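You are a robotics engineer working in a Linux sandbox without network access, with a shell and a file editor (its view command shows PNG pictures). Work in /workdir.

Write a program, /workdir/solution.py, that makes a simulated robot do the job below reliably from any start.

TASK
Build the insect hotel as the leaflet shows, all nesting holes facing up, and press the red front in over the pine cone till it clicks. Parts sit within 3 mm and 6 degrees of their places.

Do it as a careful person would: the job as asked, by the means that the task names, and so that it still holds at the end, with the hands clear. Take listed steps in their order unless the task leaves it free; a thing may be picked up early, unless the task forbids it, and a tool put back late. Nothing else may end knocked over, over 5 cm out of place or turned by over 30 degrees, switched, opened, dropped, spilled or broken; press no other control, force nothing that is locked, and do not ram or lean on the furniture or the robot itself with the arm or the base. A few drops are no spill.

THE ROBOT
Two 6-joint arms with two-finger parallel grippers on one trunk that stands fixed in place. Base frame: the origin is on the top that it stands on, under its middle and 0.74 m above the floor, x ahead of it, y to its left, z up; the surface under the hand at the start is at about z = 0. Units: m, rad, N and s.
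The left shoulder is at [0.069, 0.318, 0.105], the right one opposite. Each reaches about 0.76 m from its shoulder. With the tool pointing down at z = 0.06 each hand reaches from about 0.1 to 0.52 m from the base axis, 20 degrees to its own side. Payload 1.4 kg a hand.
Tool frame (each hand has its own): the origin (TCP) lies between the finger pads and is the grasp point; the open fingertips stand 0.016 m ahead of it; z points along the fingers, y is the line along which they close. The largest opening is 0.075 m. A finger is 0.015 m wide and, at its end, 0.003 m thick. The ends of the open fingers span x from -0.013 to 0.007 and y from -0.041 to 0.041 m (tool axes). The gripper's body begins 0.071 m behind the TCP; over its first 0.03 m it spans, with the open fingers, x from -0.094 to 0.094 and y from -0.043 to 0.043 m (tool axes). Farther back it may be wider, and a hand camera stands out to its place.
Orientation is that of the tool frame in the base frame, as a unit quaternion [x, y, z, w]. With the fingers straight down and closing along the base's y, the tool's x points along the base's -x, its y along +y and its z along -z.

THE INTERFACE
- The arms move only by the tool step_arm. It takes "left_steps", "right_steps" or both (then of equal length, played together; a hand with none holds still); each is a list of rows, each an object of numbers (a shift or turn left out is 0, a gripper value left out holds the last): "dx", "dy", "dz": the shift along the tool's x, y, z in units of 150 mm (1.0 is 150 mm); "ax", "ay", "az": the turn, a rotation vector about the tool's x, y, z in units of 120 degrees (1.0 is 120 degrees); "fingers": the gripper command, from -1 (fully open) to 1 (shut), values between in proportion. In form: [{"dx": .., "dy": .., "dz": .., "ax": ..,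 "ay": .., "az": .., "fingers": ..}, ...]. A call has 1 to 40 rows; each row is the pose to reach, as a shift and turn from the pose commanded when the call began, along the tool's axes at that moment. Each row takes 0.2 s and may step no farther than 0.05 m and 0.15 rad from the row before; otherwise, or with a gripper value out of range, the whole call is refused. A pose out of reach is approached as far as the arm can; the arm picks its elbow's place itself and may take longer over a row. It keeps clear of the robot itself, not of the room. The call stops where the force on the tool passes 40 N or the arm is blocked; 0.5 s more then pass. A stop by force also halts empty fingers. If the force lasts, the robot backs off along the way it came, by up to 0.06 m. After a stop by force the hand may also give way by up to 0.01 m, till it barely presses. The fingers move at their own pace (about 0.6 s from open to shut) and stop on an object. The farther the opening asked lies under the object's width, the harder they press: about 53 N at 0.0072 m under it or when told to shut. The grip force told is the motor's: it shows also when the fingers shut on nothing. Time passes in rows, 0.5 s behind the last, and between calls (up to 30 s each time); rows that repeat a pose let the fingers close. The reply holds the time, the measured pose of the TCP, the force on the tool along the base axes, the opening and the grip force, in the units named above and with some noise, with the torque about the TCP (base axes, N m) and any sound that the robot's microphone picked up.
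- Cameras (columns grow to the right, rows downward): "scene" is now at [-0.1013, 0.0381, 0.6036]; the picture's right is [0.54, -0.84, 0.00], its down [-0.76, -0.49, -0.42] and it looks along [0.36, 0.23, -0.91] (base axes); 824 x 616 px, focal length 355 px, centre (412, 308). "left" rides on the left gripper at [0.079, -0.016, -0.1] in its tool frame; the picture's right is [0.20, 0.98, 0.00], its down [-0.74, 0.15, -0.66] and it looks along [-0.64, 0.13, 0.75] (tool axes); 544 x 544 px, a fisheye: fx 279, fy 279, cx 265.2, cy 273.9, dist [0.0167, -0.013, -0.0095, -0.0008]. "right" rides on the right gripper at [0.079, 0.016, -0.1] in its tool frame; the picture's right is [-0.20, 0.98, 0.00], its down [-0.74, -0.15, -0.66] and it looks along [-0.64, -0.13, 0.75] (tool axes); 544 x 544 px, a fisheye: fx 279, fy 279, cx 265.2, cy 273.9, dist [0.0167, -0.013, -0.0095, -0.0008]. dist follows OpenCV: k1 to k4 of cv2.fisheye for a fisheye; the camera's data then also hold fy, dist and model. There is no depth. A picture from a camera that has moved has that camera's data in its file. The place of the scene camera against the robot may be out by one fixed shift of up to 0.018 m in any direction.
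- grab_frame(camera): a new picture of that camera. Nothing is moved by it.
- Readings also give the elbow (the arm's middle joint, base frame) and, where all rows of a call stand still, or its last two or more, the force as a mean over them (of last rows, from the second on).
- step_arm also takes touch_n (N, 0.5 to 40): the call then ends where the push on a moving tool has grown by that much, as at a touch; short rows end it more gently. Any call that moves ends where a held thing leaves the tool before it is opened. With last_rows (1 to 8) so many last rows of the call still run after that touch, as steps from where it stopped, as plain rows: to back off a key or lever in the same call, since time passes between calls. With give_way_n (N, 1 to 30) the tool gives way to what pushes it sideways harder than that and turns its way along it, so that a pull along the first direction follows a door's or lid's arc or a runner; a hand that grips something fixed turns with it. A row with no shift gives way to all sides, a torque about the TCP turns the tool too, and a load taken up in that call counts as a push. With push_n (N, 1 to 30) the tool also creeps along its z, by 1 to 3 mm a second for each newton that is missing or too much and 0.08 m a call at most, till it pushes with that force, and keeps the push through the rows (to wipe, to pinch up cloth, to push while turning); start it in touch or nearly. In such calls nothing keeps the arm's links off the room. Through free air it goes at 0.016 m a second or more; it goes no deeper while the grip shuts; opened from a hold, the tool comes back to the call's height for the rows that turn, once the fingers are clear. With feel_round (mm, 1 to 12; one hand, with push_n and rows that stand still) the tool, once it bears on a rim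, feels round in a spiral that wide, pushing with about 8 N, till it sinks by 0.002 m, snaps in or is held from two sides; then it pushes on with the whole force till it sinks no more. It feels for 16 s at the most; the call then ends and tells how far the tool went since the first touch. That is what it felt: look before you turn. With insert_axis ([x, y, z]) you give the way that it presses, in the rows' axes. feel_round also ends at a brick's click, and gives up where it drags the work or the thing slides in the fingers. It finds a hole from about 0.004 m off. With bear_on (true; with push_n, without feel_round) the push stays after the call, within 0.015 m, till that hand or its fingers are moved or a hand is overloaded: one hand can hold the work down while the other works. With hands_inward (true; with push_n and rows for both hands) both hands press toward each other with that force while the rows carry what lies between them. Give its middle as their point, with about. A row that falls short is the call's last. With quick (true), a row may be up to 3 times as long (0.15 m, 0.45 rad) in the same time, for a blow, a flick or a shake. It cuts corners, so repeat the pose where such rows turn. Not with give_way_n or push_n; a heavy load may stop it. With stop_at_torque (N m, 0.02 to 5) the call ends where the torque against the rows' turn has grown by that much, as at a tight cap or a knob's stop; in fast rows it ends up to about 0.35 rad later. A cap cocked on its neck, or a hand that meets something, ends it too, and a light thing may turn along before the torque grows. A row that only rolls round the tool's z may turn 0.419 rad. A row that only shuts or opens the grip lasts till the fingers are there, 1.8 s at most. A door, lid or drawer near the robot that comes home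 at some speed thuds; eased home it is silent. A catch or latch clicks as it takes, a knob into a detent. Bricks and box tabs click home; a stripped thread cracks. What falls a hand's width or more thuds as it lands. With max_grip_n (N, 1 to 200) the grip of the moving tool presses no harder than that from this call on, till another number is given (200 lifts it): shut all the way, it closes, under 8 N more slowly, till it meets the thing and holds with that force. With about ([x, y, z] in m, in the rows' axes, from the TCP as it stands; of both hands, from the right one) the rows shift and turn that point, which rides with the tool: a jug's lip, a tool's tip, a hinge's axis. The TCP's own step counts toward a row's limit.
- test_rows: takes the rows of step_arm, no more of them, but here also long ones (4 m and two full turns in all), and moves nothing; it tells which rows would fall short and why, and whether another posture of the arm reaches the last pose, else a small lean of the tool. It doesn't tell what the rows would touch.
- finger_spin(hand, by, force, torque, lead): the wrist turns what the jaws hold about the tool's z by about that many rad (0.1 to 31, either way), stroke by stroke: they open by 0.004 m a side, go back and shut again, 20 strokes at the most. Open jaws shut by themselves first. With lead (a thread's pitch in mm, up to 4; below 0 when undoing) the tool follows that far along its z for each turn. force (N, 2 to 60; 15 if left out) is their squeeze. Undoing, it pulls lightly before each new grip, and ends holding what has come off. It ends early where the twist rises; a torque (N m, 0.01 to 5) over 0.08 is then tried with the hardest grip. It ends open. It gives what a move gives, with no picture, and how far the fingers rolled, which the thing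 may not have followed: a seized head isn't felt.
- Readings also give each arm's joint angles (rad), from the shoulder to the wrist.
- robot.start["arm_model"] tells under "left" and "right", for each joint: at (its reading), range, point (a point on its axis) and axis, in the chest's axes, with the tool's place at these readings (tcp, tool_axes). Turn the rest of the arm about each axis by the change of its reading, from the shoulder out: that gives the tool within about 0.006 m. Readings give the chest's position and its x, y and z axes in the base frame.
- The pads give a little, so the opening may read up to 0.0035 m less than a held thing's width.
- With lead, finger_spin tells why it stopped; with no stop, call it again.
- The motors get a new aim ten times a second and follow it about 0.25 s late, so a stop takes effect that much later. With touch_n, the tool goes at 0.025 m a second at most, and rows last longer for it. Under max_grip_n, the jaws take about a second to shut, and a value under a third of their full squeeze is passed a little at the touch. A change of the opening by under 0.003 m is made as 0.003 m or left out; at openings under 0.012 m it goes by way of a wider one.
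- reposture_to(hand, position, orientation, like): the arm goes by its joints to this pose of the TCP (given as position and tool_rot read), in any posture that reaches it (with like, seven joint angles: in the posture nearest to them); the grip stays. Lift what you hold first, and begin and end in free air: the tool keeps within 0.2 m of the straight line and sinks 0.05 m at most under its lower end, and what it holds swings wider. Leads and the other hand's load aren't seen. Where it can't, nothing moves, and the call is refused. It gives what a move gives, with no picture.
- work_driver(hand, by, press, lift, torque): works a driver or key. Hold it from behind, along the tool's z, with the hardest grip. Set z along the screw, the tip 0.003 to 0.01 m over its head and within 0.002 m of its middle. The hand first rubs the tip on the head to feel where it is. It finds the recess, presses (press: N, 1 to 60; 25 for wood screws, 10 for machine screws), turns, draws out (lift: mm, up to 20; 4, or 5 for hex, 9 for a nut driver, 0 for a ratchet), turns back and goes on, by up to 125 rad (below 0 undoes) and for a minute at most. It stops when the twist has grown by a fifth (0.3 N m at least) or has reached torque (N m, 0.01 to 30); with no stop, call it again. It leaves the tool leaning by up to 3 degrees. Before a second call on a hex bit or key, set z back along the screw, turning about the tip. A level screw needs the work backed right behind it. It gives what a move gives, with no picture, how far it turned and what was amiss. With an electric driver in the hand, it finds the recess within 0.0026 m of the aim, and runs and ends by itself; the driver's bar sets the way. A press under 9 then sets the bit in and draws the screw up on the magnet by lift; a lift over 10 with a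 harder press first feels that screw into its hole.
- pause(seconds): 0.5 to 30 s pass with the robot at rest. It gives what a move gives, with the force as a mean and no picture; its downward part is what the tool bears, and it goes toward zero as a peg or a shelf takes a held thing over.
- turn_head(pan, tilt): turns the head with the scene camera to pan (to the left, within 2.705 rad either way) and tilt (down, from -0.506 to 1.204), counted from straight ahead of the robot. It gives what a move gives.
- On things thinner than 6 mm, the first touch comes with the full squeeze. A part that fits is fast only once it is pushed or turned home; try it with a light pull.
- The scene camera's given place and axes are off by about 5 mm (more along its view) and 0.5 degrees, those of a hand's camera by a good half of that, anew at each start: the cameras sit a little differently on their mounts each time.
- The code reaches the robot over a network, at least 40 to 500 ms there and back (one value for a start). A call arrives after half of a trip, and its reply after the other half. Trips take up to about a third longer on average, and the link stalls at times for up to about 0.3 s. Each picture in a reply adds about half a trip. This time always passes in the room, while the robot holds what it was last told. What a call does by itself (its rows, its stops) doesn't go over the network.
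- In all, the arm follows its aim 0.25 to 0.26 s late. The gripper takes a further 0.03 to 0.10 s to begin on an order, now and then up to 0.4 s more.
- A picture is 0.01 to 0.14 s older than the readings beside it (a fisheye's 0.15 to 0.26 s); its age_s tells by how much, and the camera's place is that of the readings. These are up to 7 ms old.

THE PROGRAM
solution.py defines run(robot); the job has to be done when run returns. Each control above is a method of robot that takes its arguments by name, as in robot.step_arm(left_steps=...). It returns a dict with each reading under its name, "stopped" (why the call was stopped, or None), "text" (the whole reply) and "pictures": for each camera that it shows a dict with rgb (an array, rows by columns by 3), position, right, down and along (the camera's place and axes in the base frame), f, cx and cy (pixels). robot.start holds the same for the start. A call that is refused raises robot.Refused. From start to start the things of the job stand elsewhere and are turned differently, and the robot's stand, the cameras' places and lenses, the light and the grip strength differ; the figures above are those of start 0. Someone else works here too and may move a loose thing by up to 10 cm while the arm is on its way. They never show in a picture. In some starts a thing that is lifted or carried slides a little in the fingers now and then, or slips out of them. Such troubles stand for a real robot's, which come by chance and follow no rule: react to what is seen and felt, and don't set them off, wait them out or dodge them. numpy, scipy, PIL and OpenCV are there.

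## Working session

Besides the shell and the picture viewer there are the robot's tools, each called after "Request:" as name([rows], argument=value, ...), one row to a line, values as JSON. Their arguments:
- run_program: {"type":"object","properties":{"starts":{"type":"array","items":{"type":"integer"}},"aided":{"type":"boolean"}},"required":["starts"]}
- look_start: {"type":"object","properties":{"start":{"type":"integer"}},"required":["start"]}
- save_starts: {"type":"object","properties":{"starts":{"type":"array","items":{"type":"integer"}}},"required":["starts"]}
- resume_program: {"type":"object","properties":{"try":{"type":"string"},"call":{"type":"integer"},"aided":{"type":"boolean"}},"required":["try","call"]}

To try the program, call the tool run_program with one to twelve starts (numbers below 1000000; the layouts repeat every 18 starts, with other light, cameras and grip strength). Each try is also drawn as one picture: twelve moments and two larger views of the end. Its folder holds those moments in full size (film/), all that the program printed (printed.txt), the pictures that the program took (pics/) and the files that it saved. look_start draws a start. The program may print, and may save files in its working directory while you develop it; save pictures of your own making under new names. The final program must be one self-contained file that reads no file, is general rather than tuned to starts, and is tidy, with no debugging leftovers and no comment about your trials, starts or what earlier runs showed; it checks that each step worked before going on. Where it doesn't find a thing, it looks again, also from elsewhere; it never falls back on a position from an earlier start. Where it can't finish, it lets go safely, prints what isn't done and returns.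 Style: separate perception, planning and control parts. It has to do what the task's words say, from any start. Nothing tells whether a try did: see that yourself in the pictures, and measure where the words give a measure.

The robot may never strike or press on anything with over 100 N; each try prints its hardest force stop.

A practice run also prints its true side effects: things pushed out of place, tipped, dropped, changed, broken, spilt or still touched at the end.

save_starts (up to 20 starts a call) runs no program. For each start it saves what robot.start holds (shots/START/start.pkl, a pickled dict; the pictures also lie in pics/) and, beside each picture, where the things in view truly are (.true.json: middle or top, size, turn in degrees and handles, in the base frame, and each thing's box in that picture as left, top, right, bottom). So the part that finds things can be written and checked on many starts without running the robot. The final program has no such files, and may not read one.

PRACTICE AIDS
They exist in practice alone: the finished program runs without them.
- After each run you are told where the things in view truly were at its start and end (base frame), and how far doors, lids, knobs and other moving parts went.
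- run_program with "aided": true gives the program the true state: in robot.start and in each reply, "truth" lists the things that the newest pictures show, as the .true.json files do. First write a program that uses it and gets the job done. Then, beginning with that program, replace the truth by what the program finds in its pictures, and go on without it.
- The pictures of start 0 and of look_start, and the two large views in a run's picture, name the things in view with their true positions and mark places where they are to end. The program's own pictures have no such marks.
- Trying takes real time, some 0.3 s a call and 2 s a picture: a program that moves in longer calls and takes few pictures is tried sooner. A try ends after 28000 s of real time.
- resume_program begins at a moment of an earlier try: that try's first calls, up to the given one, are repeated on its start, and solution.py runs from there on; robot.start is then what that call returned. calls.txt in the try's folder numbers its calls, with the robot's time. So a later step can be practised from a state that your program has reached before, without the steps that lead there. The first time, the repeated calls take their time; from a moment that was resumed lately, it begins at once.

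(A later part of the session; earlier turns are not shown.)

```bash
cd /workdir && cat src/d2_planner.py
```

```text
def way_up(tools):
    """The direction nearest to straight up in which open fingers come off what lies between them."""
    closing = tools[..., :3, 1]
    return unit([0, 0, 1] - closing * closing[..., 2:])


def hovering(tools, corners):
    """The tool poses, drawn back along their way up till the fingertips are clear of a part with these corners."""
    up = way_up(tools)[..., None, :]
    height = np.sum(corners * up, axis=-1).max(axis=-1) - np.sum(apply(tools, FINGERTIPS) * up, axis=-1).min(axis=-1)
    drawn = tools.copy()
    drawn[..., :3, 3] += up[..., 0, :] * (height[..., None] + 12 * MM)
    return drawn


class Leg:
    """One carry: the arm takes the thing with `grasp` (the tool in the thing's axes), opened to `opening`.

    It brings it to the pose `station` on the table, or else into its seat; either turned by `symmetry`.
    """

    def __init__(self, thing, arm, grasp, width, opening, station, symmetry):
        self.thing, self.arm, self.grasp, self.width, self.opening = thing, arm, grasp, width, opening
        self.station, self.symmetry = station, symmetry


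class Planner:
    """Chooses part, arm and grasp, by way of stations on the table where no one grasp does it all.

    Its cost tables have the axes arm, pose, symmetry and grasp.
    """

    CLEARANCES, RELEASE, ELBOW_ROOM, REGRASP = (18 * MM, 8 * MM), 6 * MM, 0.16, 2.5

    def __init__(self, scene, arms, obstacles, kind):
        self.scene, self.arms, self.obstacles, self.kind = scene, arms, obstacles, kind

    def _table(self, poses, clearance, without=None, seat=None):
        """What it costs to hold the part in these poses and to open the fingers there by so much."""
        kind = self.kind
        tools = poses[:, None, None] @ (kind.symmetries[:, None] @ kind.grasps)
        costs = np.full((len(self.arms), *tools.shape[:3]), np.inf)
        for arm, table in zip(self.arms, costs):
            chosen = np.argwhere((tools[..., 2, 2] < -0.3) & (np.abs(tools[..., 2, 1]) < 0.55))
            chosen = chosen[arm.kinematics.margin(arm.kinematics.angles(tools[tuple(chosen.T)])) > -0.03]
            obstacles = self.obstacles(arm, without)
            for first in range(0, len(chosen), 1000):
                pose, symmetry, grasp = chosen[first:first + 1000].T
                tool = tools[pose, symmetry, grasp]
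                way = [tool, hovering(tool, apply(poses[pose], kind.shape.corners))]
                if seat:
                    way += [self.scene.hotel @ step @ inverse(poses[0]) @ tool for step in (seat.above, seat.way[-1])]
                postures = [arm.model.angles(step, 2) for step in way]
                margin = arm.kinematics.margin(np.array(postures)).min(axis=0)
                frames = arm.model.frames(np.nan_to_num(postures[0]))
                opening = np.minimum(kind.widths[grasp] + clearance, FULL_OPENING)
                drop = np.maximum(-headroom(frames, opening, obstacles), 0)
                crowding = np.clip((-headroom(frames, opening, obstacles, True) - drop) / (10 * MM), 0, 1)
                cost = np.maximum(1 - margin / 0.25, 0) ** 2 + drop / (15 * MM if seat else 0.6 * MM) + 0.5 * crowding
                cost += 1 + tool[:, 2, 2] + 3 * np.abs(tool[:, 2, 1])
                if seat and kind is FRONT:
                    cost += np.linalg.norm(frames[:, 3:5, :2, 3] - tool[:, None, :2, 3], axis=2).sum(axis=1) / 0.1
                feasible = (margin > 0.04) & (drop <= (seat.drop if seat else 3 * MM))
                table[pose, symmetry, grasp] = np.where(feasible, cost, np.inf)
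        return costs

    def _stations(self):
        """Poses in which the part can be put down on free and even ground."""
        kind, obstacles = self.kind, Obstacles(self.scene.bodies())
        places = apply(self.scene.jig, grid((-0.2, 0.2), (-0.56, 0.56), 0.015))
        reach = np.array([np.linalg.norm(places[:, :2] - arm.kinematics.base[:2], axis=1) for arm in self.arms])
        places = places[(reach.min(axis=0) > 0.17) & (reach.min(axis=0) < 0.42)]
        places[:, 2] = self.scene.ground(places)
        stations = []
        for rest in kind.rests:
            turns = len(kind.symmetries) if rest is UPRIGHT else 1
            for yaw in np.arange(0, 360 / turns, 30) * DEG:
                pose = shift(z=-apply(rest, kind.shape.corners)[:, 2].min()) @ turn(2, yaw) @ rest
                footprint = places[:, None] + apply(pose, kind.inside) * 1.15
                free = places[(obstacles.height(footprint, 3).max(axis=1) < places[:, 2] + 2 * MM)
                              & (np.abs(self.scene.off_the_mat(footprint)).min(axis=1) > 10 * MM)
                              & (np.ptp(self.scene.ground(footprint), axis=1) == 0)]
                if len(free):
                    middle = np.linalg.norm(free - [0.2, 0, 0], axis=1).argmin()
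                    stations += [make_pose(place) @ pose for place in free[spread_out(free, middle, 40 if turns > 2 else 14)]]
        return np.reshape(stations, (-1, 4, 4))

    def _best_leg(self, things, targets, stations):
        """The cheapest leg and its cost, given the cost table of the places to go to: the seat, then the stations."""
        best, least = None, np.inf
        onward = targets.min(axis=(1, 2))[:, None, None] + self.kind.grasp_costs
        for thing, (narrow, clearance) in itertools.product(things, enumerate(self.CLEARANCES)):
            costs = self._table(thing.pose[None], clearance, thing) + onward + 0.7 * narrow + thing.troubles
            if costs.min() < least:
                least = costs.min()
                arm, _, symmetry, grasp = np.unravel_index(costs.argmin(), costs.shape)
                target, turned = np.unravel_index(targets[arm, ..., grasp].argmin(), targets.shape[1:3])
                symmetry, width = self.kind.symmetries[symmetry], self.kind.widths[grasp]
                best = Leg(thing, self.arms[arm], symmetry @ self.kind.grasps[grasp], width, min(width + clearance, FULL_OPENING),
                           stations[target - 1] if target else None, self.kind.symmetries[turned] @ inverse(symmetry))
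        return best, least

    def toward(self, seat):
        """The first leg of the best way to get a part into this seat, or None."""
        things = self.scene.loose(self.kind)
        targets = into_seat = self._table((self.scene.hotel @ seat.pose)[None], self.RELEASE, seat=seat)
        leg, cost = self._best_leg(things, into_seat, None)
        if cost > self.REGRASP + 1:
            stations = self._stations()
            at_stations = self._table(stations, self.CLEARANCES[0])
            for _ in range(4):
                onward = at_stations + targets.min(axis=(1, 2))[:, None, None] + self.kind.grasp_costs
                targets = np.hstack([into_seat, at_stations + onward.min(axis=(0, 2, 3))[:, None, None] + self.REGRASP])
            leg, cost = self._best_leg(things, targets, stations)
        log("plan", self.kind.name, cost, into_seat.min(axis=(1, 2, 3)))  # dev
        return leg

    def aside(self, thing, place):
        """A leg that only takes this part well away from a place, or None."""
        stations = self._stations()
        stations = stations[np.linalg.norm(stations[:, :3, 3] - place, axis=1) > self.ELBOW_ROOM]
        costs = self._table(np.array([thing.pose, *stations]), self.CLEARANCES[0])
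        costs[:, 0] = np.inf
        costs[:, 1:] += self.REGRASP * (1 - stations[:, 2, 2, None, None])
        return self._best_leg([thing], costs, stations)[0]
```

```bash
cd /workdir && cat src/e_control.py src/f1_workshop.py
```

```text
# =============================================================================
# Control
# =============================================================================

class Arm:
    """One arm: its readings, its moves and what it holds (`held`, at the pose `grip` in the tool's axes)."""

    STIFFNESS = np.array([80.0, 80.0, 80.0, 10.0, 10.0, 10.0])
    FRICTION = np.array([3.0, 4.5, 4.0, 4.0, 4.5, 4.0]) / 1000

    def __init__(self, robot, hand):
        self.robot, self.hand, self.reply = robot, hand, robot.start
        self.kinematics = Kinematics(hand, robot.start)
        self.model = Calibration(self.kinematics, inverse(self.reading) @ View(self.picture()).pose)
        self.rest = np.array([1.3 if hand == "left" else -1.3, -0.1, 0, -0.15, 0, 0])
        self.aim, self.aim_is_known = self.angles, False
        self.trim, self.drag = np.zeros(6), np.zeros(6)
        self.held = self.grip = self.source = None
        self.sounds = ""

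    @property
    def reading(self):
        return make_pose(self.reply[self.hand + "_position"],
                         Rotation.from_quat(self.reply[self.hand + "_tool_rot"]).as_matrix())

    @property
    def angles(self):
        return self.kinematics.angles(self.reading)

    @property
    def tool(self):
        return self.model.tool(self.angles)

    @property
    def opening(self):
        return self.reply[self.hand + "_width"]

    def has_heard_a_click(self):
        return "snap" in self.sounds or "click" in self.sounds

    def picture(self):
        return self.robot.grab_frame(camera=self.hand)["pictures"][self.hand]

    def _play(self, postures, opening=None, **options):
        """Commands one posture a row. Tells whether the robot went through all of them."""
        postures = np.clip(postures, self.kinematics.limits[0] + 0.01, self.kinematics.limits[1] - 0.01)
        for first in range(0, len(postures), 40):
            part = postures[first:first + 40]
            changes = difference(inverse(self.kinematics.tool(self.aim)) @ self.kinematics.tool(part), np.eye(4))
            rows = [dict(zip(("dx", "dy", "dz", "ax", "ay", "az"), row))
                    for row in (changes / np.repeat([0.15, 120 * DEG], 3)).tolist()]
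            if opening is not None:
                rows[0]["fingers"] = float(np.clip(1 - 2 * opening / FULL_OPENING, -1, 1))
            self.reply = self.robot.step_arm(**{self.hand + "_steps": rows}, **options)
            self.aim = part[-1]
            self.sounds += str(self.reply.get("heard") or "")
            trace_call(self, len(rows))  # dev
            if self.reply["stopped"] or any("out of reach" in key for key in self.reply):
                self.aim, self.aim_is_known, self.drag = self.angles, False, np.zeros(6)
                return False
        return True

    def confirm_aim(self):
        """After a stop the commanded pose is only roughly known: sets it anew. For free air only."""
        if not self.aim_is_known:
            pose = self.kinematics.tool(self.aim)
            with contextlib.suppress(self.robot.Refused):
                self.reply = self.robot.reposture_to(
                    hand=self.hand, position=pose[:3, 3].tolist(), like=self.reply[self.hand + "_joint angles"],
                    orientation=Rotation.from_matrix(pose[:3, :3]).as_quat().tolist())
                self.aim_is_known = True

    def exertion(self, angles, point, force):
        """How far beyond these angles the soft joints must be commanded to exert the force at the point."""
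        return self.kinematics.torques(angles, point, force) / self.STIFFNESS

    def _sag(self, angles):
        if not self.held:
            return np.zeros(6)
        return self.exertion(angles, (self.kinematics.tool(angles) @ self.grip)[:3, 3], [0, 0, self.held.kind.weight])

    def swing(self, postures, opening=None):
        """Goes briskly from posture to posture, easing in and out at each."""
        self.trim, self.drag = np.zeros(6), np.zeros(6)
        rows = [self.aim]
        for posture in postures:
            start, end = rows[-1], posture + self._sag(posture)
            tools = self.kinematics.tool(np.linspace(start, end, 21))
            distance, angle = gap(tools[1:], tools[:-1])
            count = 2 + int(20 * np.pi / 2 * max(distance.max() / 0.045, angle.max() / 0.14))
            rows += [start + (end - start) * (1 - np.cos(np.pi * (row + 1) / count)) / 2 for row in range(count)]
        return self._play(np.array(rows[1:] + rows[-1:]), opening)

    def glide(self, tools, pace=3 * MM, opening=None):
        """Takes the tool slowly along straight lines through these true poses, by `pace` a row.

        Each joint is commanded ahead by as much as its friction holds it back.
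        """
        postures = [self.aim - self.trim - self._sag(self.aim) - self.FRICTION * self.drag]
        for tool in tools:
            if self.kinematics.margin(self.model.angles(tool)) < -0.02:
                raise Mishap("a pose is out of reach")
            start = self.model.tool(postures[-1])
            distance, angle = gap(tool, start)
            count = 1 + int(max(distance, 0.08 * angle) / pace)
            postures += list(self.model.angles(nudged(start, np.outer(np.arange(1, count + 1) / count, difference(tool, start)))))
        rows = []
        for before, posture in zip(postures, postures[1:]):
            self.drag = np.clip(self.drag + (posture - before) / 0.003, -1, 1)
            rows.append(posture + self.trim + self._sag(posture) + self.FRICTION * self.drag)
        return self._play(np.array(rows + rows[-1:]), opening)

    def settle(self, tool, point, tolerance=2 * MM):
        """Corrects the command until a point (in the tool's axes) is within tolerance of where this pose puts it."""
        wanted = self.model.angles(tool)
        for _ in range(3):
            if np.linalg.norm(apply(self.tool, point) - apply(tool, point)) < tolerance:
                return
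            correction = np.clip(0.6 * (wanted - self.angles), -0.02, 0.02)
            self.trim = self.trim + correction
            self._play(np.array([self.aim + correction] * 2))

    def open(self, opening):
        self._play(np.array([self.aim] * 3), opening)

    def shut(self, squeeze=200):
        self._play(np.array([self.aim] * 4), 0.0, max_grip_n=squeeze)

    def bear_down(self, angles, point, forces):
        """From these angles pushes the point (in the tool's axes) with each force in turn, without leaning the tool."""
        point = apply(self.kinematics.tool(angles), point)
        rows = [self.aim]
        for force in forces:
            end = angles + self.exertion(angles, point, force)
            rows += list(np.linspace(rows[-1], end, 2 + int(np.abs(end - rows[-1]).max() / 0.025))[1:])
        return self._play(np.array(rows[1:] + rows[-1:]))


# =============================================================================
# The job
# =============================================================================

class Workshop:
    """The robot at its table: moves the arms through free air and keeps the scene up to date."""

    def __init__(self, robot):
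        self.robot = robot
        self.arms = [Arm(robot, hand) for hand in HANDS]
        self.scene = None
        self.table_colours = {}

    def other(self, arm):
        return self.arms[arm is self.arms[0]]

    def obstacles(self, arm, without=None):
        """What stands in this arm's way while the other one is parked."""
        other = self.other(arm)
        frames = other.model.frames(other.rest)
        parked = [apply(frames[joint], shape.corners) for joint, shape in [*ARM_LINKS, (-1, gripper_shape(FULL_OPENING))]]
        return Obstacles(self.scene.bodies(without) + parked)

    def travel(self, arm, posture, opening=None):
        """Takes the arm to a posture through free air, after the other one has made room."""
        if posture is not arm.rest:
            self.park(self.other(arm))
        arm.confirm_aim()
        if not arm.swing(Router(arm, self.obstacles(arm, arm.held)).route(arm.angles, posture), opening):
            raise Mishap(f"the {arm.hand} arm was stopped on its way")

    def park(self, arm):
        if np.abs(arm.angles - arm.rest).max() > 0.1:
            self.travel(arm, arm.rest)

    def get_ready(self):
        """Clears the view, finds the hotel and measures both arms against it. Returns the views taken."""
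        for arm in self.arms:
            arm.swing([arm.aim - [0, 0.3, 0, 0, 0, 0], arm.rest], FULL_OPENING)
            arm.confirm_aim()
        for pan in (None, 0.0, 0.6, -0.6):
            if pan is not None:
                self.robot.turn_head(pan=pan, tilt=1.05)
            hotel = find_hotel(View(self.robot.grab_frame(camera="scene")["pictures"]["scene"]))
            if hotel is not None:
                break
        else:
            raise Mishap("the hotel's frame isn't to be seen")
        self.scene = Scene(hotel)
        log("hotel", hotel)  # dev
        views = [view for arm in self.arms for view in self.calibrate(arm)]
        self.scene.robot = make_pose(np.mean([arm.model.errors[:3] for arm in self.arms], axis=0) * [1, 1, 0])
        return views

    def calibrate(self, arm):
        middle = apply(self.scene.hotel, [0.02, 0, 0.05])
        postures, eyes = viewpoints(arm, middle, (0.19, 0.27), self.obstacles(arm))
        chosen = spread_out(postures * [2, 1, 1, 1, 1.5, 0.7], np.argmax(eyes[:, 2] - 0.1 * np.abs(postures[:, 4:]).sum(axis=1)), 8)
        views = []
        for index in chosen[:1] + sorted(chosen[1:], key=lambda index: postures[index, 5]):
            self.travel(arm, postures[index])
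            views.append(self.hand_view(arm))
            self.take_bearings(arm, views[-1], HOTEL_IN_JIG if arm.model.sightings else HOTEL, self.scene.hotel)
        if len(arm.model.sightings) < 4:
            raise Mishap(f"the {arm.hand} hand's camera doesn't find the hotel")
        arm.model.mount = find_mount(views[:4], arm.opening, arm.model.mount)
        arm.model.solve()
        log("mount", arm.model.mount, arm.model.errors * 1e3)  # dev
        for view in views:
            view.pose = arm.model.camera(view.angles)
        return views

    def take_bearings(self, arm, view, shape, pose):
        """Lets the arm's calibration learn from where a shape of known pose shows in the view."""
        prior = carried(arm.model.certainty(view.angles), view.pose, pose)
        others = self.scene.shapes()[shape is not TRAY:]
        if len(arm.model.sightings) < 8:
            fit = search(shape, pose, [view], prior, others)
        else:
            fit = Fit(shape, pose, [view], prior, 12, others)
        log("bearings", arm.hand, fit.support, fit.count, difference(pose @ inverse(fit.pose) @ arm.tool, arm.tool) * 1e3)  # dev
        if fit.support > (0.4 if shape is TRAY else 0.55) and fit.count > 60:
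            arm.model.learn(view.angles, pose @ inverse(fit.pose) @ view.pose, carried(fit.information, pose, view.pose))
            view.pose = arm.model.camera(view.angles)

    def hand_view(self, arm):
        view = View(arm.picture())
        view.angles = arm.angles
        view.pose = arm.model.camera(view.angles)
        return self._prepared(view, arm.hand)

    def scene_view(self):
        view = self._prepared(View(self.robot.grab_frame(camera="scene")["pictures"]["scene"]), "scene")
        fit = search(HOTEL_IN_JIG, self.scene.jig, [view], spread(12 * MM, 0.01), tries=3)
        view.pose = self.scene.jig @ inverse(fit.pose) @ view.pose
        return view

    def _prepared(self, view, camera):
        view.blockers = [blocker for arm in self.arms for blocker in arm_blockers(arm, camera)]
        points = apply(self.scene.jig, grid((-0.2, 0.2), (-0.55, 0.55), 0.015))
        colours = table_colours(view, points[self.scene.off_the_mat(points) > 0.025])
        colours = self.table_colours[camera] = np.vstack([colours, self.table_colours.get(camera, view.white)])[:2000]
        view.white = white_of(colours)
        keep_view(view, camera)  # dev
        return view


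class Lookout:
    """Looks for the parts and keeps the scene up to date."""

    def __init__(self, shop):
        self.shop, self.scene = shop, shop.scene
        self.last_seen = []

    def look_at(self, point, merit, distances=(0.22, 0.3), sights=AHEAD):
        """A list with the view of a point from the eye that has the most merit, or an empty one."""
        options = []
        for arm in self.shop.arms:
            postures, eyes = viewpoints(arm, point, distances, self.shop.obstacles(arm), sights)
            merits = merit(eyes) - 0.05 * np.abs(postures[:, 4:]).sum(axis=1) - 0.02 * np.abs(postures - arm.angles).max(axis=1)
            options += [(merits[index], arm, postures[index]) for index in np.argsort(-merits)[:2]]
        for _, arm, posture in sorted(options, key=lambda option: -option[0]):
            with contextlib.suppress(Mishap):
                self.shop.travel(arm, posture)
                view = self.shop.hand_view(arm)
                self.shop.take_bearings(arm, view, TRAY, self.scene.jig)
                return [view]
        return []

    def look_anew(self, point, views):
        """Adds a view of the point from a side that the other views don't have."""
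        sides = [unit(view.eye - point) for view in views
                 if np.linalg.norm(view.eye - point) < 0.35 and view.shows(point[None], self.scene.shapes()[:1]).all()]

        def novelty(eyes):
            sights = unit(eyes - point)
            return sights[:, 2] + 1.5 * np.min([np.linalg.norm(sights - side, axis=1) for side in sides] or 0, axis=0)

        views += self.look_at(point, novelty)

    def survey(self, views=(), wanted=KINDS):
        """Looks for the missing parts: where they were last seen, all over the table, and at what seems doubtful."""
        for arm in self.shop.arms:
            self.shop.park(arm)
        views = [*views, self.shop.scene_view()]
        table = list(apply(self.scene.jig, [(x, y, 0.03) for y in (-0.45, -0.22, 0.22, 0.45) for x in (-0.12, 0.12)]))
        between = list(apply(self.scene.jig, [(0, 0.36, 0.03), (0.1, 0.33, 0.03), (-0.17, 0, 0.03), (0, -0.33, 0.03)]))
        doubtful = []
        for places in (self.last_seen * 3, doubtful, table, doubtful, between, doubtful):
            if places and any(self.scene.missing(kind) for kind in wanted):
                for place in places:
                    self.look_anew(place, views)
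                finder = Finder(self.scene, views)
                doubtful[:] = [place for kind in KINDS if self.scene.missing(kind) for place in finder.find(kind)[:2] * 2]
                log("survey", len(views), "missing", [kind.name for kind in KINDS if self.scene.missing(kind)])  # dev
        self.last_seen = []
        for thing in self.scene.loose():
            if not thing.ends_known:
                thing.turn_right_way_round(views, self.scene.shapes(thing))
            log("  thing", thing.kind.name, thing.pose, thing.ends_known)  # dev

    def find_ends(self, thing):
        """Looks at a part's faces until it is clear where its holes or its key are. Tells whether it is."""
        kind, others, views = thing.kind, self.scene.shapes(thing), []
        poses = thing.pose @ kind.lookalikes
        spots, normals = apply(poses, kind.marks[1].mean(axis=0)[None])[:, 0], poses[:, :3, :3] @ kind.marked_face
        obstacles, verdicts = Obstacles(self.scene.bodies(thing)), np.zeros(len(poses))

        def frontal(eyes):
            sights = unit(eyes[:, None] - spots)
            lines = spots[:, None] + sights[:, :, None] * np.arange(0.01, 0.15, 0.004)[:, None]
            slants = np.sum(sights * normals, axis=2) * (obstacles.headroom(lines, 1) > 0) * (verdicts > -1)
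            clearness = slants.max(axis=1) * 0.5 / np.linalg.norm(eyes - thing.position, axis=1)
            return slants.max(axis=1) + clearness - 0.5 * sum(np.linalg.norm(eyes - view.eye, axis=1) < 0.05 for view in views)

        for lead in [1.0] * (len(poses) + 1) + [0.3]:
            views += self.look_at(thing.position, frontal, (0.18, 0.32), AHEAD + BESIDE_THE_FINGERS)
            verdicts = thing.turn_right_way_round(views, others, lead)
            log("ends", kind.name, thing.pose, verdicts)  # dev
            if thing.ends_known:
                return True
        return False

    def forget(self, thing):
        log("forget", thing.kind.name, thing.pose)  # dev
        self.scene.things.remove(thing)
        self.last_seen.append(np.append(thing.position[:2], 0.03))

    def notice_moves(self, view):
        """Forgets the loose parts that are no longer in their places, as far as this view shows."""
        for thing in self.scene.loose():
            tints = tints_within(thing.kind, thing.pose, [view], self.scene.shapes(thing))
            near = view.fisheye is None or np.linalg.norm(view.eye - thing.position) < 0.3
            if near and len(tints) > 15 and has_colour(tints, ANY_PART).mean() < 0.45:
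                self.forget(thing)

    def look_closely(self, arm, thing):
        """Measures a part on the table from the hand that hovers over it."""
        view, kind, others = self.shop.hand_view(arm), thing.kind, self.scene.shapes(thing)
        fit = Fit(kind.shape, thing.pose, [view.for_edges_of(kind)], spread((3 * MM, 3 * MM, MM), (0.01, 0.01, 0.04)), 6, others)
        if fit.support < 0.6:
            prior = spread((6 * MM, 6 * MM, MM), (0.01, 0.01, 0.1))
            fit = search(kind.shape, thing.pose, [view.for_edges_of(kind)], prior, others, 3, 1500)
        purity = likeness(tints_within(kind, fit.pose, [view], others), kind.colour)
        log("closely", kind.name, fit.pose, fit.support, purity.mean(), difference(fit.pose, thing.pose) * 1e3, view.n)  # dev
        if fit.support > 0.45 and len(purity) and purity.mean() > 0.45:
            thing.pose = fit.pose
        else:
            self.forget(thing)
        self.notice_moves(view)
        self.notice_moves(self.shop.scene_view())
        if self.last_seen:
            raise Mishap("a part isn't where it was")

    def look_in_hand(self, arm, view):
        """Measures how the part sits between the fingers."""
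        kind, tool = arm.held.kind, arm.tool
        pose, views = tool @ arm.grip, [view.for_edges_of(kind)]
        prior = carried(spread((2 * MM, 0.7 * MM, 1.5 * MM), (0.02, 0.05, 0.02), tool), tool @ PINCH, pose)
        fit = Fit(kind.shape, pose, views, prior, 6)
        if fit.support < 0.65:
            prior = carried(spread((5 * MM, 0.7 * MM, 5 * MM), (0.02, 0.2, 0.02), tool), tool @ PINCH, pose)
            fit = max(fit, search(kind.shape, pose, views, prior), key=lambda other: other.support + 0.05 * (other is fit))
        log("in hand", fit.support, fit.count, difference(inverse(tool) @ fit.pose, arm.grip) * 1e3, view.n)  # dev
        if fit.support > 0.4:
            arm.grip = inverse(tool) @ fit.pose
        arm.held.pose = tool @ arm.grip

    def look_at_hotel(self, arm, view):
        """The hotel's pose as this arm finds it from where it is. It is loose in its jig, so the scene follows it."""
        hotel, others = self.scene.hotel, self.scene.shapes()[1:]
        doubt = np.linalg.inv(carried(arm.model.certainty(view.angles), view.pose, hotel))
        slide = np.diag([2 * MM, MM, 0, 0, 0, 0.01]) ** 2
        fit = Fit(HOTEL, hotel, [view], np.linalg.inv(doubt + slide), 6, others)
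        if fit.support < 0.6:
            fit = search(HOTEL, hotel, [view], np.linalg.inv(doubt + 16 * slide), others)
        log("hotel", fit.support, fit.count, difference(fit.pose, self.scene.jig) * 1e3, view.n)  # dev
        if fit.support < 0.4:
            raise Mishap("the hotel isn't where it was")
        self.scene.move_hotel(level_pose(*fit.pose[:2, 3], 0, yaw_of(fit.pose)))
        return fit.pose
```

```bash
cd /workdir && cat src/f2_builder.py
```

```text
class Builder:
    """Takes the parts and puts them into the hotel."""

    def __init__(self, shop, lookout):
        self.shop, self.lookout, self.scene = shop, lookout, shop.scene

    def fill(self, seat):
        """Gets a part into the seat, trying anew after each mishap."""
        mishaps = []
        while len(mishaps) < 6:
            try:
                leg = self.plan(seat)
                self.pick(leg)
                if leg.station is None:
                    return self.insert(leg, seat)
                self.put_down(leg.arm, leg.station @ leg.symmetry)
            except Mishap as mishap:
                log("MISHAP", mishap)  # dev
                mishaps.append(mishap)
                self.empty_hands()
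        raise mishaps[-1]

    def plan(self, seat):
        kind = seat.kind
        if self.lookout.last_seen or not self.scene.loose(kind):
            self.lookout.survey()
        if not self.scene.loose(kind):
            raise Mishap(f"no {kind.name} is to be found")
        leg = self.planner(kind).toward(seat)
        unclear = [thing for thing in ([leg.thing] if leg else self.scene.loose(kind)) if not thing.ends_known]
        if unclear and self.lookout.find_ends(unclear[0]):
            return self.plan(seat)
        if unclear:
            leg = self.planner(kind).aside(unclear[0], unclear[0].position)
        leg = leg or self.make_room(seat)
        if leg is None:
            raise Mishap(f"no {kind.name} can be reached")
        log("LEG", kind.name, leg.arm.hand, leg.thing.pose, "grasp", leg.thing.pose @ leg.grasp, "to", leg.station)  # dev
        return leg

    def planner(self, kind):
        return Planner(self.scene, self.shop.arms, self.shop.obstacles, kind)

    def make_room(self, seat):
        """A leg that takes away the nearest neighbour of a part that the hands can't get at, or None."""
        pairs = [(np.linalg.norm(other.position - thing.position), thing, other)
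                 for thing, other in itertools.product(self.scene.loose(seat.kind), self.scene.loose()) if other is not thing]
        for distance, thing, other in sorted(pairs, key=lambda pair: pair[0]):
            leg = distance < Planner.ELBOW_ROOM and self.planner(other.kind).aside(other, thing.position)
            if leg:
                return leg
        return None

    def reachable(self, arm, tool, rises):
        """The first of the poses so much higher than this one that the arm reaches."""
        for rise in rises:
            if arm.kinematics.margin(arm.model.angles(shift(z=rise) @ tool)) > 0.01:
                return shift(z=rise) @ tool
        raise Mishap("a pose is out of reach")

    def pick(self, leg):
        arm, thing = leg.arm, leg.thing
        thing.troubles += 1
        hover = hovering(thing.pose @ leg.grasp, apply(thing.pose, thing.kind.shape.corners))
        self.shop.travel(arm, arm.model.angles(self.reachable(arm, hover, (0.02, 0.01, 0))), leg.opening)
        self.lookout.look_closely(arm, thing)
        tool = thing.pose @ leg.grasp
        hover = hovering(tool, apply(thing.pose, thing.kind.shape.corners))
        arm.glide([hover], 6 * MM)
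        arm.settle(hover, PINCH[:3, 3], 1.5 * MM)
        arm.glide([tool], 5 * MM)
        miss = difference(arm.tool, tool)[:3]
        log("at grasp", miss * 1e3, true_state(thing))  # dev
        if np.linalg.norm(miss) > 6 * MM:
            arm.glide([hover], 6 * MM)
            raise Mishap(f"the fingers don't get round the {thing.kind.name}")
        arm.shut(thing.kind.squeeze)
        log("shut", arm.opening * 1e3, leg.width * 1e3, difference(arm.tool, tool) * 1e3)  # dev
        if not -5 * MM < arm.opening - leg.width < 3 * MM:
            arm.open(leg.opening)
            arm.glide([hover], 6 * MM)
            raise Mishap(f"the fingers didn't close on the {thing.kind.name}")
        arm.held, arm.grip, arm.source = thing, inverse(arm.tool) @ thing.pose, thing.pose
        arm.grip[1, 3] = inverse(leg.grasp)[1, 3]
        self.lift(arm)
        self.lookout.look_in_hand(arm, self.shop.hand_view(arm))

    def lift(self, arm):
        """Raises the load straight up until it is clear of its neighbours."""
        points = apply(arm.tool @ arm.grip, arm.held.kind.shape.points)
        rise = max(25 * MM, 8 * MM - self.shop.obstacles(arm, arm.held).headroom(points, 1))
        arm.glide([self.reachable(arm, arm.tool, np.linspace(rise, 0, 8))], 6 * MM)
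        self.check_hold(arm)

    def check_hold(self, arm):
        if arm.opening < 3 * MM:
            thing, arm.held = arm.held, None
            self.lookout.forget(thing)
            raise Mishap(f"the {thing.kind.name} slipped out of the fingers")

    def carry(self, arm, pose):
        """Brings the load to this pose or a little above, and looks how it sits in the hand."""
        self.shop.travel(arm, arm.model.angles(self.reachable(arm, pose @ inverse(arm.grip), (0, -0.005, -0.01))))
        self.check_hold(arm)
        view = self.shop.hand_view(arm)
        self.lookout.look_in_hand(arm, view)
        return view

    def put_down(self, arm, pose):
        thing = arm.held
        self.carry(arm, shift(z=25 * MM) @ pose)
        arm.glide([shift(z=height) @ pose @ inverse(arm.grip) for height in (12 * MM, -3 * MM)])
        log("put down", difference(arm.tool @ arm.grip, pose) * 1e3)  # dev
        thing.pose, thing.troubles = pose, thing.troubles - 1
        self.let_go(arm, Planner.CLEARANCES[0])

    def let_go(self, arm, clearance):
        thing, tool = arm.held, arm.tool
        arm.held = None
        arm.open(arm.opening + 2 * MM + clearance)
        hover = hovering(tool, apply(thing.pose, thing.kind.shape.corners))
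        arm.glide([self.reachable(arm, hover, (0, -0.005)), self.reachable(arm, hover, (0.02, 0.01, 0, -0.005))], 5 * MM)

    def empty_hands(self):
        for arm in self.shop.arms:
            if arm.held:
                arm.held.troubles += 1
                with contextlib.suppress(Mishap):
                    self.check_hold(arm)
                    self.put_down(arm, arm.source)

    def insert(self, leg, seat):
        arm, thing = leg.arm, leg.thing
        for _ in range(3):
            hotel = self.lookout.look_at_hotel(arm, self.carry(arm, self.scene.hotel @ seat.above @ leg.symmetry))
            holding = leg.symmetry @ inverse(arm.grip)
            arm.sounds = ""
            if self.lead_in(arm, seat, hotel, holding) and (thing.kind is not FRONT or self.press_home(arm)):
                break
            self.lift(arm)
        else:
            raise Mishap(f"the {thing.kind.name} doesn't go in")
        thing.pose, thing.seat = self.scene.hotel @ seat.pose @ leg.symmetry, seat
        self.let_go(arm, Planner.RELEASE)
        view = self.shop.hand_view(arm)
        hotel = self.lookout.look_at_hotel(arm, view)
        wanted = hotel @ seat.pose @ leg.symmetry
        fit = Fit(thing.kind.shape, wanted, [view.for_edges_of(thing.kind)], spread(2 * MM, 0.03), 6, self.scene.shapes(thing))
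        log("SEATED", thing.kind.name, fit.support, difference(fit.pose, wanted) * 1e3, true_state(thing), view.n)  # dev

    def lead_in(self, arm, seat, hotel, holding):
        """Takes the load along the seat's way and down. Tells whether it went in."""
        lead, way, home = (inverse(holding) @ seat.lead)[:3, 3], hotel @ seat.way @ holding, hotel @ seat.home @ holding
        frames = arm.model.frames(arm.model.angles(self.scene.hotel @ seat.pose @ holding)[None])
        room = headroom(frames, arm.opening + 2 * MM + Planner.RELEASE, self.shop.obstacles(arm, arm.held))[0]
        end = shift(z=np.clip(-room, -2 * MM, seat.drop)) @ home

        def has_reached(tool):
            self.check_hold(arm)
            log("  reached", (apply(arm.tool, lead) - apply(hotel @ seat.pose @ holding, lead)) * 1e3, (apply(tool, lead) - apply(hotel @ seat.pose @ holding, lead)) * 1e3, difference(arm.tool, tool)[3:] * 1e3, arm.reply[arm.hand + "_wrist_force"])  # dev
            return apply(arm.tool, lead)[2] < max(apply(tool, lead)[2], apply(home, lead)[2]) + 4.5 * MM

        arm.glide(way[:1], 4 * MM)
        log("  start", (apply(arm.tool, lead) - apply(way[0], lead)) * 1e3, "room", room * 1e3)  # dev
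        arm.settle(way[0], lead)
        for step in way[1:-1] if STEPWISE(seat) else []:  # dev
            arm.glide([step], 2.5 * MM)  # dev
            log("  step", (apply(arm.tool, lead) - apply(hotel @ seat.pose @ holding, lead)) * 1e3, (apply(step, lead) - apply(hotel @ seat.pose @ holding, lead)) * 1e3, difference(arm.tool, step)[3:] * 1e3)  # dev
            way = way[-2:]  # dev
        arm.glide(way[1:], 2.5 * MM)
        if not has_reached(way[-1]):
            return False
        arm.glide([end], 4 * MM)
        for _ in range(3):
            if has_reached(end):
                return True
            self.jiggle(arm, end)
        return has_reached(end)

    def jiggle(self, arm, end):
        """Frees a load that has stuck on its way down: circles with a light push, then goes on."""
        height = arm.tool[2, 3] - end[2, 3]
        circle = [nudged(end, [7 * MM * np.cos(a), 7 * MM * np.sin(a), height - a * MM / 2, 0, 0, 0]) for a in range(13)]
        arm.glide(circle + [end], 4 * MM)

    def press_home(self, arm):
        """Presses the front down, harder each time, until it clicks. Tells whether it did."""
        angles, point = arm.angles, arm.grip[:3, 3]
        for force in (15, 24, 33, 42, 50):
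            if arm.has_heard_a_click():
                break
            arm.bear_down(angles, point, [(0, 0, -force)])
            log("  press", force, difference(arm.kinematics.tool(arm.angles), arm.kinematics.tool(angles)) * 1e3, arm.reply[arm.hand + "_wrist_force"])  # dev
        arm.bear_down(arm.angles, point, [(0, 0, 0)])
        return arm.has_heard_a_click()


def run(robot):
    shop = Workshop(robot)
    views = shop.get_ready()
    lookout = Lookout(shop)
    lookout.survey(views)
    builder = Builder(shop, lookout)
    for seat in chosen_seats(shop):
        try:
            builder.fill(seat)
        except Mishap as mishap:
            log("GIVEN UP", seat.kind.name, mishap)
    for arm in shop.arms:
        shop.park(arm)
```

```bash
cd /workdir && cat src/b_kit.py
```

```text
# =============================================================================
# The shapes of the gripper and of the kit, in millimetres
# =============================================================================

SIDES = (1, -1)
FULL_OPENING = 75 * MM
PINCH = shift(-1 * MM, 0, 8 * MM)
FINGERTIPS = MM * np.array([(7.5, 0, 16), (-8, 0, 16)])


def finger_solids(opening, sections):
    """Both fingers from their cross-sections: (z, front x, back x, inner y, outer y)."""
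    half = opening / 2 / MM
    return [Solid(MM * np.array([(x, side * (half + y), z) for z, front, back, inner, outer in pair
                                 for x in (front, back) for y in (inner, outer)]))
            for side in SIDES for pair in zip(sections, sections[1:])]


FINGER_LOOKS = [(12.5, 7.5, -8, 0, 1.9), (-13.8, 7.5, -27.9, 0.1, 6.4), (-48.5, 7.5, -54, 1.7, 20.6)]
FINGER_BULK = [(16, 7.5, -8, 0, 2.5), (-12, 7.5, -36, 0, 6.5), (-56, 7.5, -92, 0, 24)]
FINGER_RAIL = Shape([box((-100, 10), (-70, 70), (-90, -54))], spacing=1)
PALM = box((-97, 7), (-43, 43), (-100, -56))
CAMERA_BOX = Solid(MM * np.array([(x, y, z) for x, z in ((77, -100), (93, -84), (108, -98), (92, -115))
                                  for y in (-38, 38)]))
CAMERA_BRACKET = box((-15, 92), (-20, 20), (-125, -105))
ARM_LINKS = [(joint, Shape([box(*sizes)], spacing=1)) for joint, sizes in (
    (1, ((-60, 35), (-48, 48), (-105, 35))), (2, ((-32, 32), (-45, 45), (-264, 35))),
    (3, ((-275, 35), (-42, 42), (-45, 35))), (4, ((-90, 45), (-35, 35), (-35, 74))))]
CAMERA_MAST = Shape([CAMERA_BOX, CAMERA_BRACKET], spacing=1)


@functools.lru_cache(maxsize=None)
def gripper_shape(opening):
    """What of the gripper stands in the way of its own camera."""
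    return Shape(finger_solids(opening, FINGER_BULK) + [box((-100, 10), (-70, 70), (-200, -54))], spacing=1)


MAT_TOP, FLOOR, RIM, APEX, GABLE_BASE = 12, 20, 72, 158.1, 67
ROOF_WALL, DOVETAIL = 14.2, 74.2


def along_roof(side, from_apex, inward):
    """A point of the hotel's left (1) or right (-1) roof wall."""
    return APEX - (from_apex + inward) / 2 ** 0.5, side * (from_apex - inward) / 2 ** 0.5


def hotel_shape():
    """The frame. Its origin lies on the table under the middle of its box, x points to the gable."""
    walls, length, inner_apex = (FLOOR, RIM), (APEX - GABLE_BASE) * 2 ** 0.5, APEX - ROOF_WALL * 2 ** 0.5
    solids = [prism([(-67, -91), (-67, 91), (67, 91), (67, -91), (APEX, 0)], MAT_TOP, FLOOR),
              prism([(126, inner_apex - 126), (126, 126 - inner_apex), (inner_apex, 0)], 13, 66),
              prism([(APEX, 0), (APEX + 6.4, 6.4), (APEX + 6.4, -6.4), (APEX + 12.8, 0)], MAT_TOP, 91.5)]
    for side in SIDES:
        solids += [box((59 * side, 67 * side), (-91, 91), walls), box((-59, 59), (83 * side, 91 * side), walls),
                   prism([(67, 40 * side), (67, (inner_apex - 67) * side), (inner_apex - 40, 40 * side)], 13, 66)]
        for half in SIDES:
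            solids += [box((55 * side, 66 * side), (5 * half, 90 * half), walls),
                       box((5 * half, 66 * half), (79 * side, 90 * side), walls)]
        for outline in ([(7, 7), (ROOF_WALL, ROOF_WALL), (length - ROOF_WALL, ROOF_WALL), (length - 7, 7)],
                        [(0, 0), (7, 7), (DOVETAIL - 13.5, 7), (DOVETAIL - 10, 0)],
                        [(length, 0), (length - 7, 7), (DOVETAIL + 13.5, 7), (DOVETAIL + 10, 0)]):
            solids.append(prism([along_roof(side, *point) for point in outline], *walls))
    return Shape(solids)


def tray_shape():
    """The mat with the hotel's jig, the tube rack and the stands for the boards, in the jig's axes."""
    solids = [box((-84, 195), (-400, 400), (0, MAT_TOP)), box((-78.5, -68.5), (-79, 79), (MAT_TOP, 24))]
    solids += [box(xs, (149, 371), (MAT_TOP, 19)) for xs in ((-71, -63), (-37, -3), (23, 31))]
    solids += [box((-70, 30), ys, (MAT_TOP, 19)) for ys in ((149, 157), (183, 217), (243, 277), (303, 337), (363, 371))]
    for side in SIDES:
        solids.append(box((-64, 15), (92.5 * side, 102.5 * side), (MAT_TOP, 24)))
        solids += [box(xs, (y + 5.3 * side, y + 15.3 * side), (MAT_TOP, 23))
                   for xs in ((53, 72), (138, 157)) for y in (-165, -225, -290, -355)]
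    return Shape(solids, spacing=5 * MM)


HOTEL, TRAY = hotel_shape(), tray_shape()
HOTEL_IN_JIG = Shape(HOTEL.solids + TRAY.solids, spacing=4 * MM)
HOTEL_BULK = Shape([prism(HOTEL.solids[0].corners[::2, :2] / MM, 0, RIM)], spacing=1)
HOTEL_COLOUR, ANY_PART = (29, 47, 0.22), (-16, 170, 0.2)
TABLE_TOP = box((-400, 290), (-660, 620), (-1, 1))
BACKDROP = [box((244 + 0.42 * height, 600), (-700, 700), (0, height + 20)) for height in range(0, 330, 20)]

UPRIGHT, ON_ITS_SIDE, ON_ITS_FACE, UPSIDE_DOWN = np.eye(4), turn(1, np.pi / 2), turn(0, np.pi / 2), turn(0, np.pi)


class Kind:
    """A sort of part. In its own axes z is up as it sits in the hotel.

    `colour` is a range of hue (degrees) and the least saturation, `turns` the number of its
    symmetries about z, `rests` the ways in which it can lie. Each of its `grips` is a closing axis,
    the width across it, the point to pinch, a cost and the number of turns of the hand; the tool may
    come from any side. It is carried with a light `squeeze`, so that it isn't flung if it slips.
    """

    def __init__(self, name, shape, colour, turns, rests, grips, weight=0.3, squeeze=10, scaly=False,
                 marks=None, marked_face=(0, 0, 1), lookalikes=(UPRIGHT, UPSIDE_DOWN)):
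        self.name, self.shape, self.colour, self.rests, self.squeeze = name, shape, colour, rests, squeeze
        self.weight, self.round = weight, turns > 2
        self.symmetries = turn(2, np.arange(turns) * 2 * np.pi / turns)
        self.bottom, self.top = shape.corners[:, 2].min(), shape.corners[:, 2].max()
        points = np.random.default_rng(0).uniform(shape.corners.min(axis=0), shape.corners.max(axis=0), (4000, 3))
        points = points[shape.distance(points) < -2.2 * MM]
        self.inside = points[spread_out(points, 0, 30)]
        self.scaly, self.marks = scaly, marks and [MM * np.array(points) for points in marks]
        self.marked_face, self.lookalikes = marked_face, np.array(lookalikes)
        pitches = np.arange(-180, 180, 10) * DEG
        closing = {0: turn(2, np.pi / 2), 1: np.eye(4), 2: turn(0, np.pi / 2)}
        grasps = [(make_pose(MM * np.array(point)) @ closing[axis] @ turn(2, yaw) @ turn(1, np.pi - pitch) @ inverse(PINCH),
                   width * MM, cost)
                  for axis, width, point, cost, yaws in grips
                  for yaw in np.arange(yaws) * 2 * np.pi / yaws for pitch in pitches]
        points = np.vstack([shape.points, points[:800]])
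        grasps = [grasp for grasp in grasps if self._fits_the_hand(points, *grasp[:2])]
        self.grasps, self.widths, self.grasp_costs = (np.array(column) for column in zip(*grasps))

    def period(self, rest):
        """The turn about the vertical after which the part, resting so, has the same outline."""
        return 2 * np.pi / len(self.symmetries) if abs(rest[2, 2]) > 0.5 else np.pi * (1 if len(self.shape.solids) == 1 else 2)

    def mismatch(self, poses, reference):
        """Roughly how far the part's outline in these poses lies from that in the reference pose."""
        distance, angle = gap(poses, reference)
        return distance + self.shape.radius * angle

    def _fits_the_hand(self, points, grasp, width):
        points = apply(inverse(grasp), points)
        off_axis = (grasp @ PINCH)[0, 3]
        if self.round and off_axis > MM and grasp[0, 2] > -0.6:
            return False
        return (min(solid.distance(points).min() for solid in (PALM, CAMERA_BOX)) > 8 * MM
                and gripper_shape(round(width + 2 * MM, 3)).distance(points).min() > 0)


def block_shape(xs, ys, holes):
    return Shape([box((-xs / 2, xs / 2), (-ys / 2, ys / 2), (-34, 34))], holes)


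def divider_kind(name, length, notch):
    """A divider with its notch in the upper (1) or the lower (-1) half."""
    solids = [box((-length / 2, length / 2), (-4.7, 4.7), (-26 * notch, 0))]
    solids += [box((5 * side, length / 2 * side), (-4.7, 4.7), (0, 26 * notch)) for side in SIDES]
    grips = [(1, 9.4, (x, 0, 10), abs(x) / 60, 1) for x in ((-20, 20, -42, 42) if notch > 0 else (0, -55, 55))]
    grips += [(2, 52, (x, 7, 0), 1, 2) for x in (-20, 20)]
    return Kind(name, Shape(solids), (24, 48, 0.17), 2, [UPRIGHT, ON_ITS_FACE, ON_ITS_SIDE], grips, squeeze=14)


def front_shape():
    slots = [(9.3, -39.5, 39.5), (20.2, 13, 34.5), (20.2, -34.5, -13), (45.9, -10.6, 10.6)]
    return Shape([prism([(-29, -70), (-29, 70), (41, 0)], -3, 3), turned_body([(5, 3), (8, 21)], sides=16)]
                 + [box((x - 30.9, x - 27.1), ys, (0, 3.05)) for x, *ys in slots])


def board_shape():
    return Shape([box((-72.5, 72.5), (-4.3, 4.3), (-39.5, 39.5)),
                  prism([(-9.75, -4.3), (9.75, -4.3), (-13.25, -11.3), (13.25, -11.3)], -31.5, 20)])


BLOCK_HOLES = [(x * side, -5.5 * side, 34, radius) for side in SIDES
               for x, radius in ((-17, 2.6), (-4, 3.6), (8, 2.1), (18, 1.7))]
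BRICK_HOLES = [(11.6 * (i - 1.5), 11.6 * (j - 2.5), 34, 2.75) for i in range(4) for j in range(6)]

TUBE = Kind("bamboo tube", Shape([turned_body([(11.8, -34), (11.8, 34)])], [(0, 0, 34, 6.8)]),
            (39, 64, 0.27), 24, [UPRIGHT, ON_ITS_SIDE],
            [(1, 24, (0, 0, 28), 0, 1)] + [(1, 24, (x, 0, 23 * end), x * x / 60, 2) for x in (4, 7) for end in SIDES]
            + [(2, 68, (2, 0, 0), 2, 2)], squeeze=8,
            marks=[[(radius * np.cos(a), radius * np.sin(a), 34) for a in range(6)] for radius in (2, 9.3)])
BLOCK = Kind("drilled block", block_shape(49, 24, BLOCK_HOLES), (21, 36, 0.27), 2, [UPRIGHT, ON_ITS_SIDE, ON_ITS_FACE],
             [(0, 49, (0, 0, 28), 0, 1), (1, 24, (0, 0, 28), 0, 1)] + [(0, 49, (0, 4, z), 0.3, 2) for z in (22, -22)]
             + [(1, 24, (12 * side, 0, z), 0.4, 1) for side in SIDES for z in (22, -18)] + [(2, 68, (0, 4, 0), 1, 2)],
             marks=[[hole[:3] for hole in BLOCK_HOLES if hole[3] > 2.5], [(x, 0, 34) for x in (-21, -11, 11, 21)]])
BRICK = Kind("nesting brick", block_shape(49, 73, BRICK_HOLES), (10, 23, 0.3), 2, [UPRIGHT, ON_ITS_SIDE, ON_ITS_FACE],
             [(0, 49, (0, 0, 27), 0, 1), (0, 49, (0, 0, 14), 0.3, 1), (2, 68, (0, 0, 0), 1, 2)]
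             + [(0, 49, (0, 16 * side, 16), 0.4, 1) for side in SIDES],
             marks=[[hole[:3] for hole in BRICK_HOLES], [(11.6 * i, 11.6 * j, 34) for i in range(-1, 2) for j in range(-2, 3)]],
             lookalikes=turn(0, np.arange(4) * np.pi / 2), weight=3.2, squeeze=30)
BUNDLE = Kind("reed bundle", Shape([turned_body([(23.5, -34), (23.5, 34)])]), (35, 58, 0.25), 24,
              [UPRIGHT, ON_ITS_SIDE], [(1, 47.5, (0, 0, 27), 0, 1), (1, 47.5, (0, 0, -15), 0.3, 1)])
CONE = Kind("pine cone",
            Shape([turned_body([(10, -20.5), (18, -14), (20.5, -4), (19, 6), (14, 15), (7, 20.5)], sides=16)]),
            (10, 38, 0.18), 24, [UPRIGHT], [(1, 41, (0, 0, 2), 0, 1)], scaly=True)
SHORT_DIVIDER, LONG_DIVIDER = divider_kind("short divider", 117, 1), divider_kind("long divider", 165, -1)
FRONT = Kind("red front", front_shape(), (-16, 9, 0.4), 1, [UPRIGHT], [(1, 15, (0, 0, 16), 0, 12)])
BOARD = Kind("roof board", board_shape(), (80, 170, 0.2), 1, [UPRIGHT, turn(0, -np.pi / 2), turn(0, np.pi / 2)],
             [(1, 8.6, (x, 0, z), abs(x) / 80, 2) for x, z in ((0, 34), (-35, 28), (35, 28))]
             + [(0, 26.5, (0, -16, -3), 1, 2), (2, 51.5, (0, -14, -5.75), 1, 2)], squeeze=14,
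             marks=[[(x * side, y, z) for side in SIDES for z in (-10, 0, 10)] for x, y in ((45, -4.3), (5, -11.3))],
             marked_face=(0, -1, 0), lookalikes=(UPRIGHT, turn(2, np.pi)))
KINDS = [FRONT, BOARD, BRICK, LONG_DIVIDER, SHORT_DIVIDER, BUNDLE, TUBE, BLOCK, CONE]


class Seat:
    """A part's place in the hotel and the way into it.

    The fits are tighter than the arm is exact, so each way in leads a corner of the part (`lead`,
    in the part's axes) into the opening and then slides it along walls or neighbours, against which
    the soft arm gives way. A step of `way` is that corner's shift in x and y, its height over the
    rim, and the part's lean toward x and y and its turn, in degrees. The part ends `depth` under
    the rim; where the fingers find no room it may be let go up to `drop` higher.
    """

    def __init__(self, kind, x, y, way, lead=None, yaw=0, depth=RIM - FLOOR, drop=0):
        self.kind, self.depth, self.drop = kind, depth * MM, drop * MM
        self.lead = make_pose(MM * np.array(lead)) if lead else shift(z=kind.bottom)
        self.pose = level_pose(x * MM, y * MM, (RIM - depth) * MM - self.lead[2, 3], yaw * DEG)
        self.way = np.array([self.step(*step) for step in way])
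        self.above = shift(z=20 * MM) @ self.way[0]
        self.home = self.step(way[-1][0] / 2, way[-1][1] / 2, -depth)

    def step(self, x, y, height, lean_x=0, lean_y=0, yaw=0):
        change = [x * MM, y * MM, height * MM + self.depth, -lean_y * DEG, lean_x * DEG, yaw * DEG]
        return self.pose @ nudged(self.lead, change) @ inverse(self.lead)


def divider_seat(kind, length, yaw):
    """One end, turned so that an edge leads, slides along the wall into its groove. Then the other end seeks its own."""
    way = [(9, -4, 4, -7, 0, 10), (9, -4, -5, -7, 0, 10), (-2, -4, -5, -7, 0, 10), (-2, 7, -5, -7, 0, 10),
           (-7, 2, -5, -7, 0, 6), (-7, -3, -5, -6), (-6, 0, -5, 1), (-6, 0, -5, 1, 0, 3.5), (-6, 0, -5, 1, 0, -3.5),
           (-5, 0, -7, 1), (-3, 3 if yaw else -3, -16)]
    return Seat(kind, 0, 0, way, (-length / 2, 0, -26), yaw)


def corner_tube_seat(far, left):
    way = [(-2.5 * far, -12 * left, 5), (-2.5 * far, -12 * left, -12), (2 * far, -12 * left, -12),
           (3 * far, 4 * left, -14)]
    return Seat(TUBE, -29.85 + 12.55 * far, 41.85 + 24.75 * left, way, drop=20)


def block_seat(place):
    """Each block but the first comes in along the one before it."""
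    aside = -5 if place else 5
    way = [(4, 5, 4, -11), (4, aside, 4, -11), (4, aside, -5, -11), (-7, aside, -5, -11), (-5, aside, -15), (-2, -4, -15)]
    return Seat(BLOCK, -29.85, -66.6 + 24.5 * place, way, (-24.5, 0, -34), drop=20)


def board_seat(side):
    """The board finds the roof wall and the ridge post, then its key slides over into the groove."""
    eave = -side
    way = [(4 * eave, 6, 3.5), (-5 * eave, -5, 3.5), (-4 * eave, -4, -3, 8 * eave), (9 * eave, -5, -3, 8 * eave),
           (6 * eave, -5, -8), (0, -3, -16)]
    return Seat(BOARD, *along_roof(side, DOVETAIL, -4.5), way, (13 * eave, -11, -31.5), -90 + 45 * side)


SEATS = [
    divider_seat(SHORT_DIVIDER, 117, 0),
    divider_seat(LONG_DIVIDER, 165, 90),
    *[corner_tube_seat(far, left) for left in SIDES for far in SIDES],
    Seat(TUBE, -42.4, 41.85, [(12.5, 0, 5), (12.5, 0, -12), (-4, 0, -14)], drop=20),
    Seat(TUBE, -17.3, 41.85, [(13, 0, 5), (-5, 0, 5), (-4, 0, -14)], drop=20),
    *[block_seat(place) for place in range(3)],
    Seat(BRICK, 29.85, 41.85,
         [(4, -4, 4, -12, 9), (4, -4, -6, -12, 9), (-8, 4, -6, -12, 9), (-5, 8, -6, -12, 9), (-7, 7, -8, -3, 2), (-4, 4, -16)],
         (-24.5, 36.5, -34), drop=20),
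    Seat(BUNDLE, 29.85, -29.4, [(4, -5, 4, -11), (4, -5, -5, -11), (-6, -5, -5, -11), (-5, -5, -15), (0, 5, -15)],
         (-23.5, 0, -34), drop=20),
    Seat(TUBE, 17.3, -66.6, [(3, -6, 5), (3, 3, 5), (3, 3, -12), (-4, -4, -14)], drop=20),
    Seat(TUBE, 42.4, -66.6, [(6, -6, 5), (-5, 5, 5), (-5, 5, -12), (0, -4, -14)], drop=20),
    Seat(CONE, 96, 0, [(0, 0, 5), (0, 0, -14)], drop=25),
    Seat(FRONT, 96.4, 0, [(-6, 0, 4, 10), (-6, 0, -5, 10), (6, 4, -5, 10), (7, -4, -5, 10), (7, 0, -5, 8),
                          (7, 0, -5, 2, 0, 1.5), (7, 0, -6, -1, 0, -1.5), (4, 0, -8)], (41, 0, -3), depth=6),
    board_seat(1),
    board_seat(-1),
]
```

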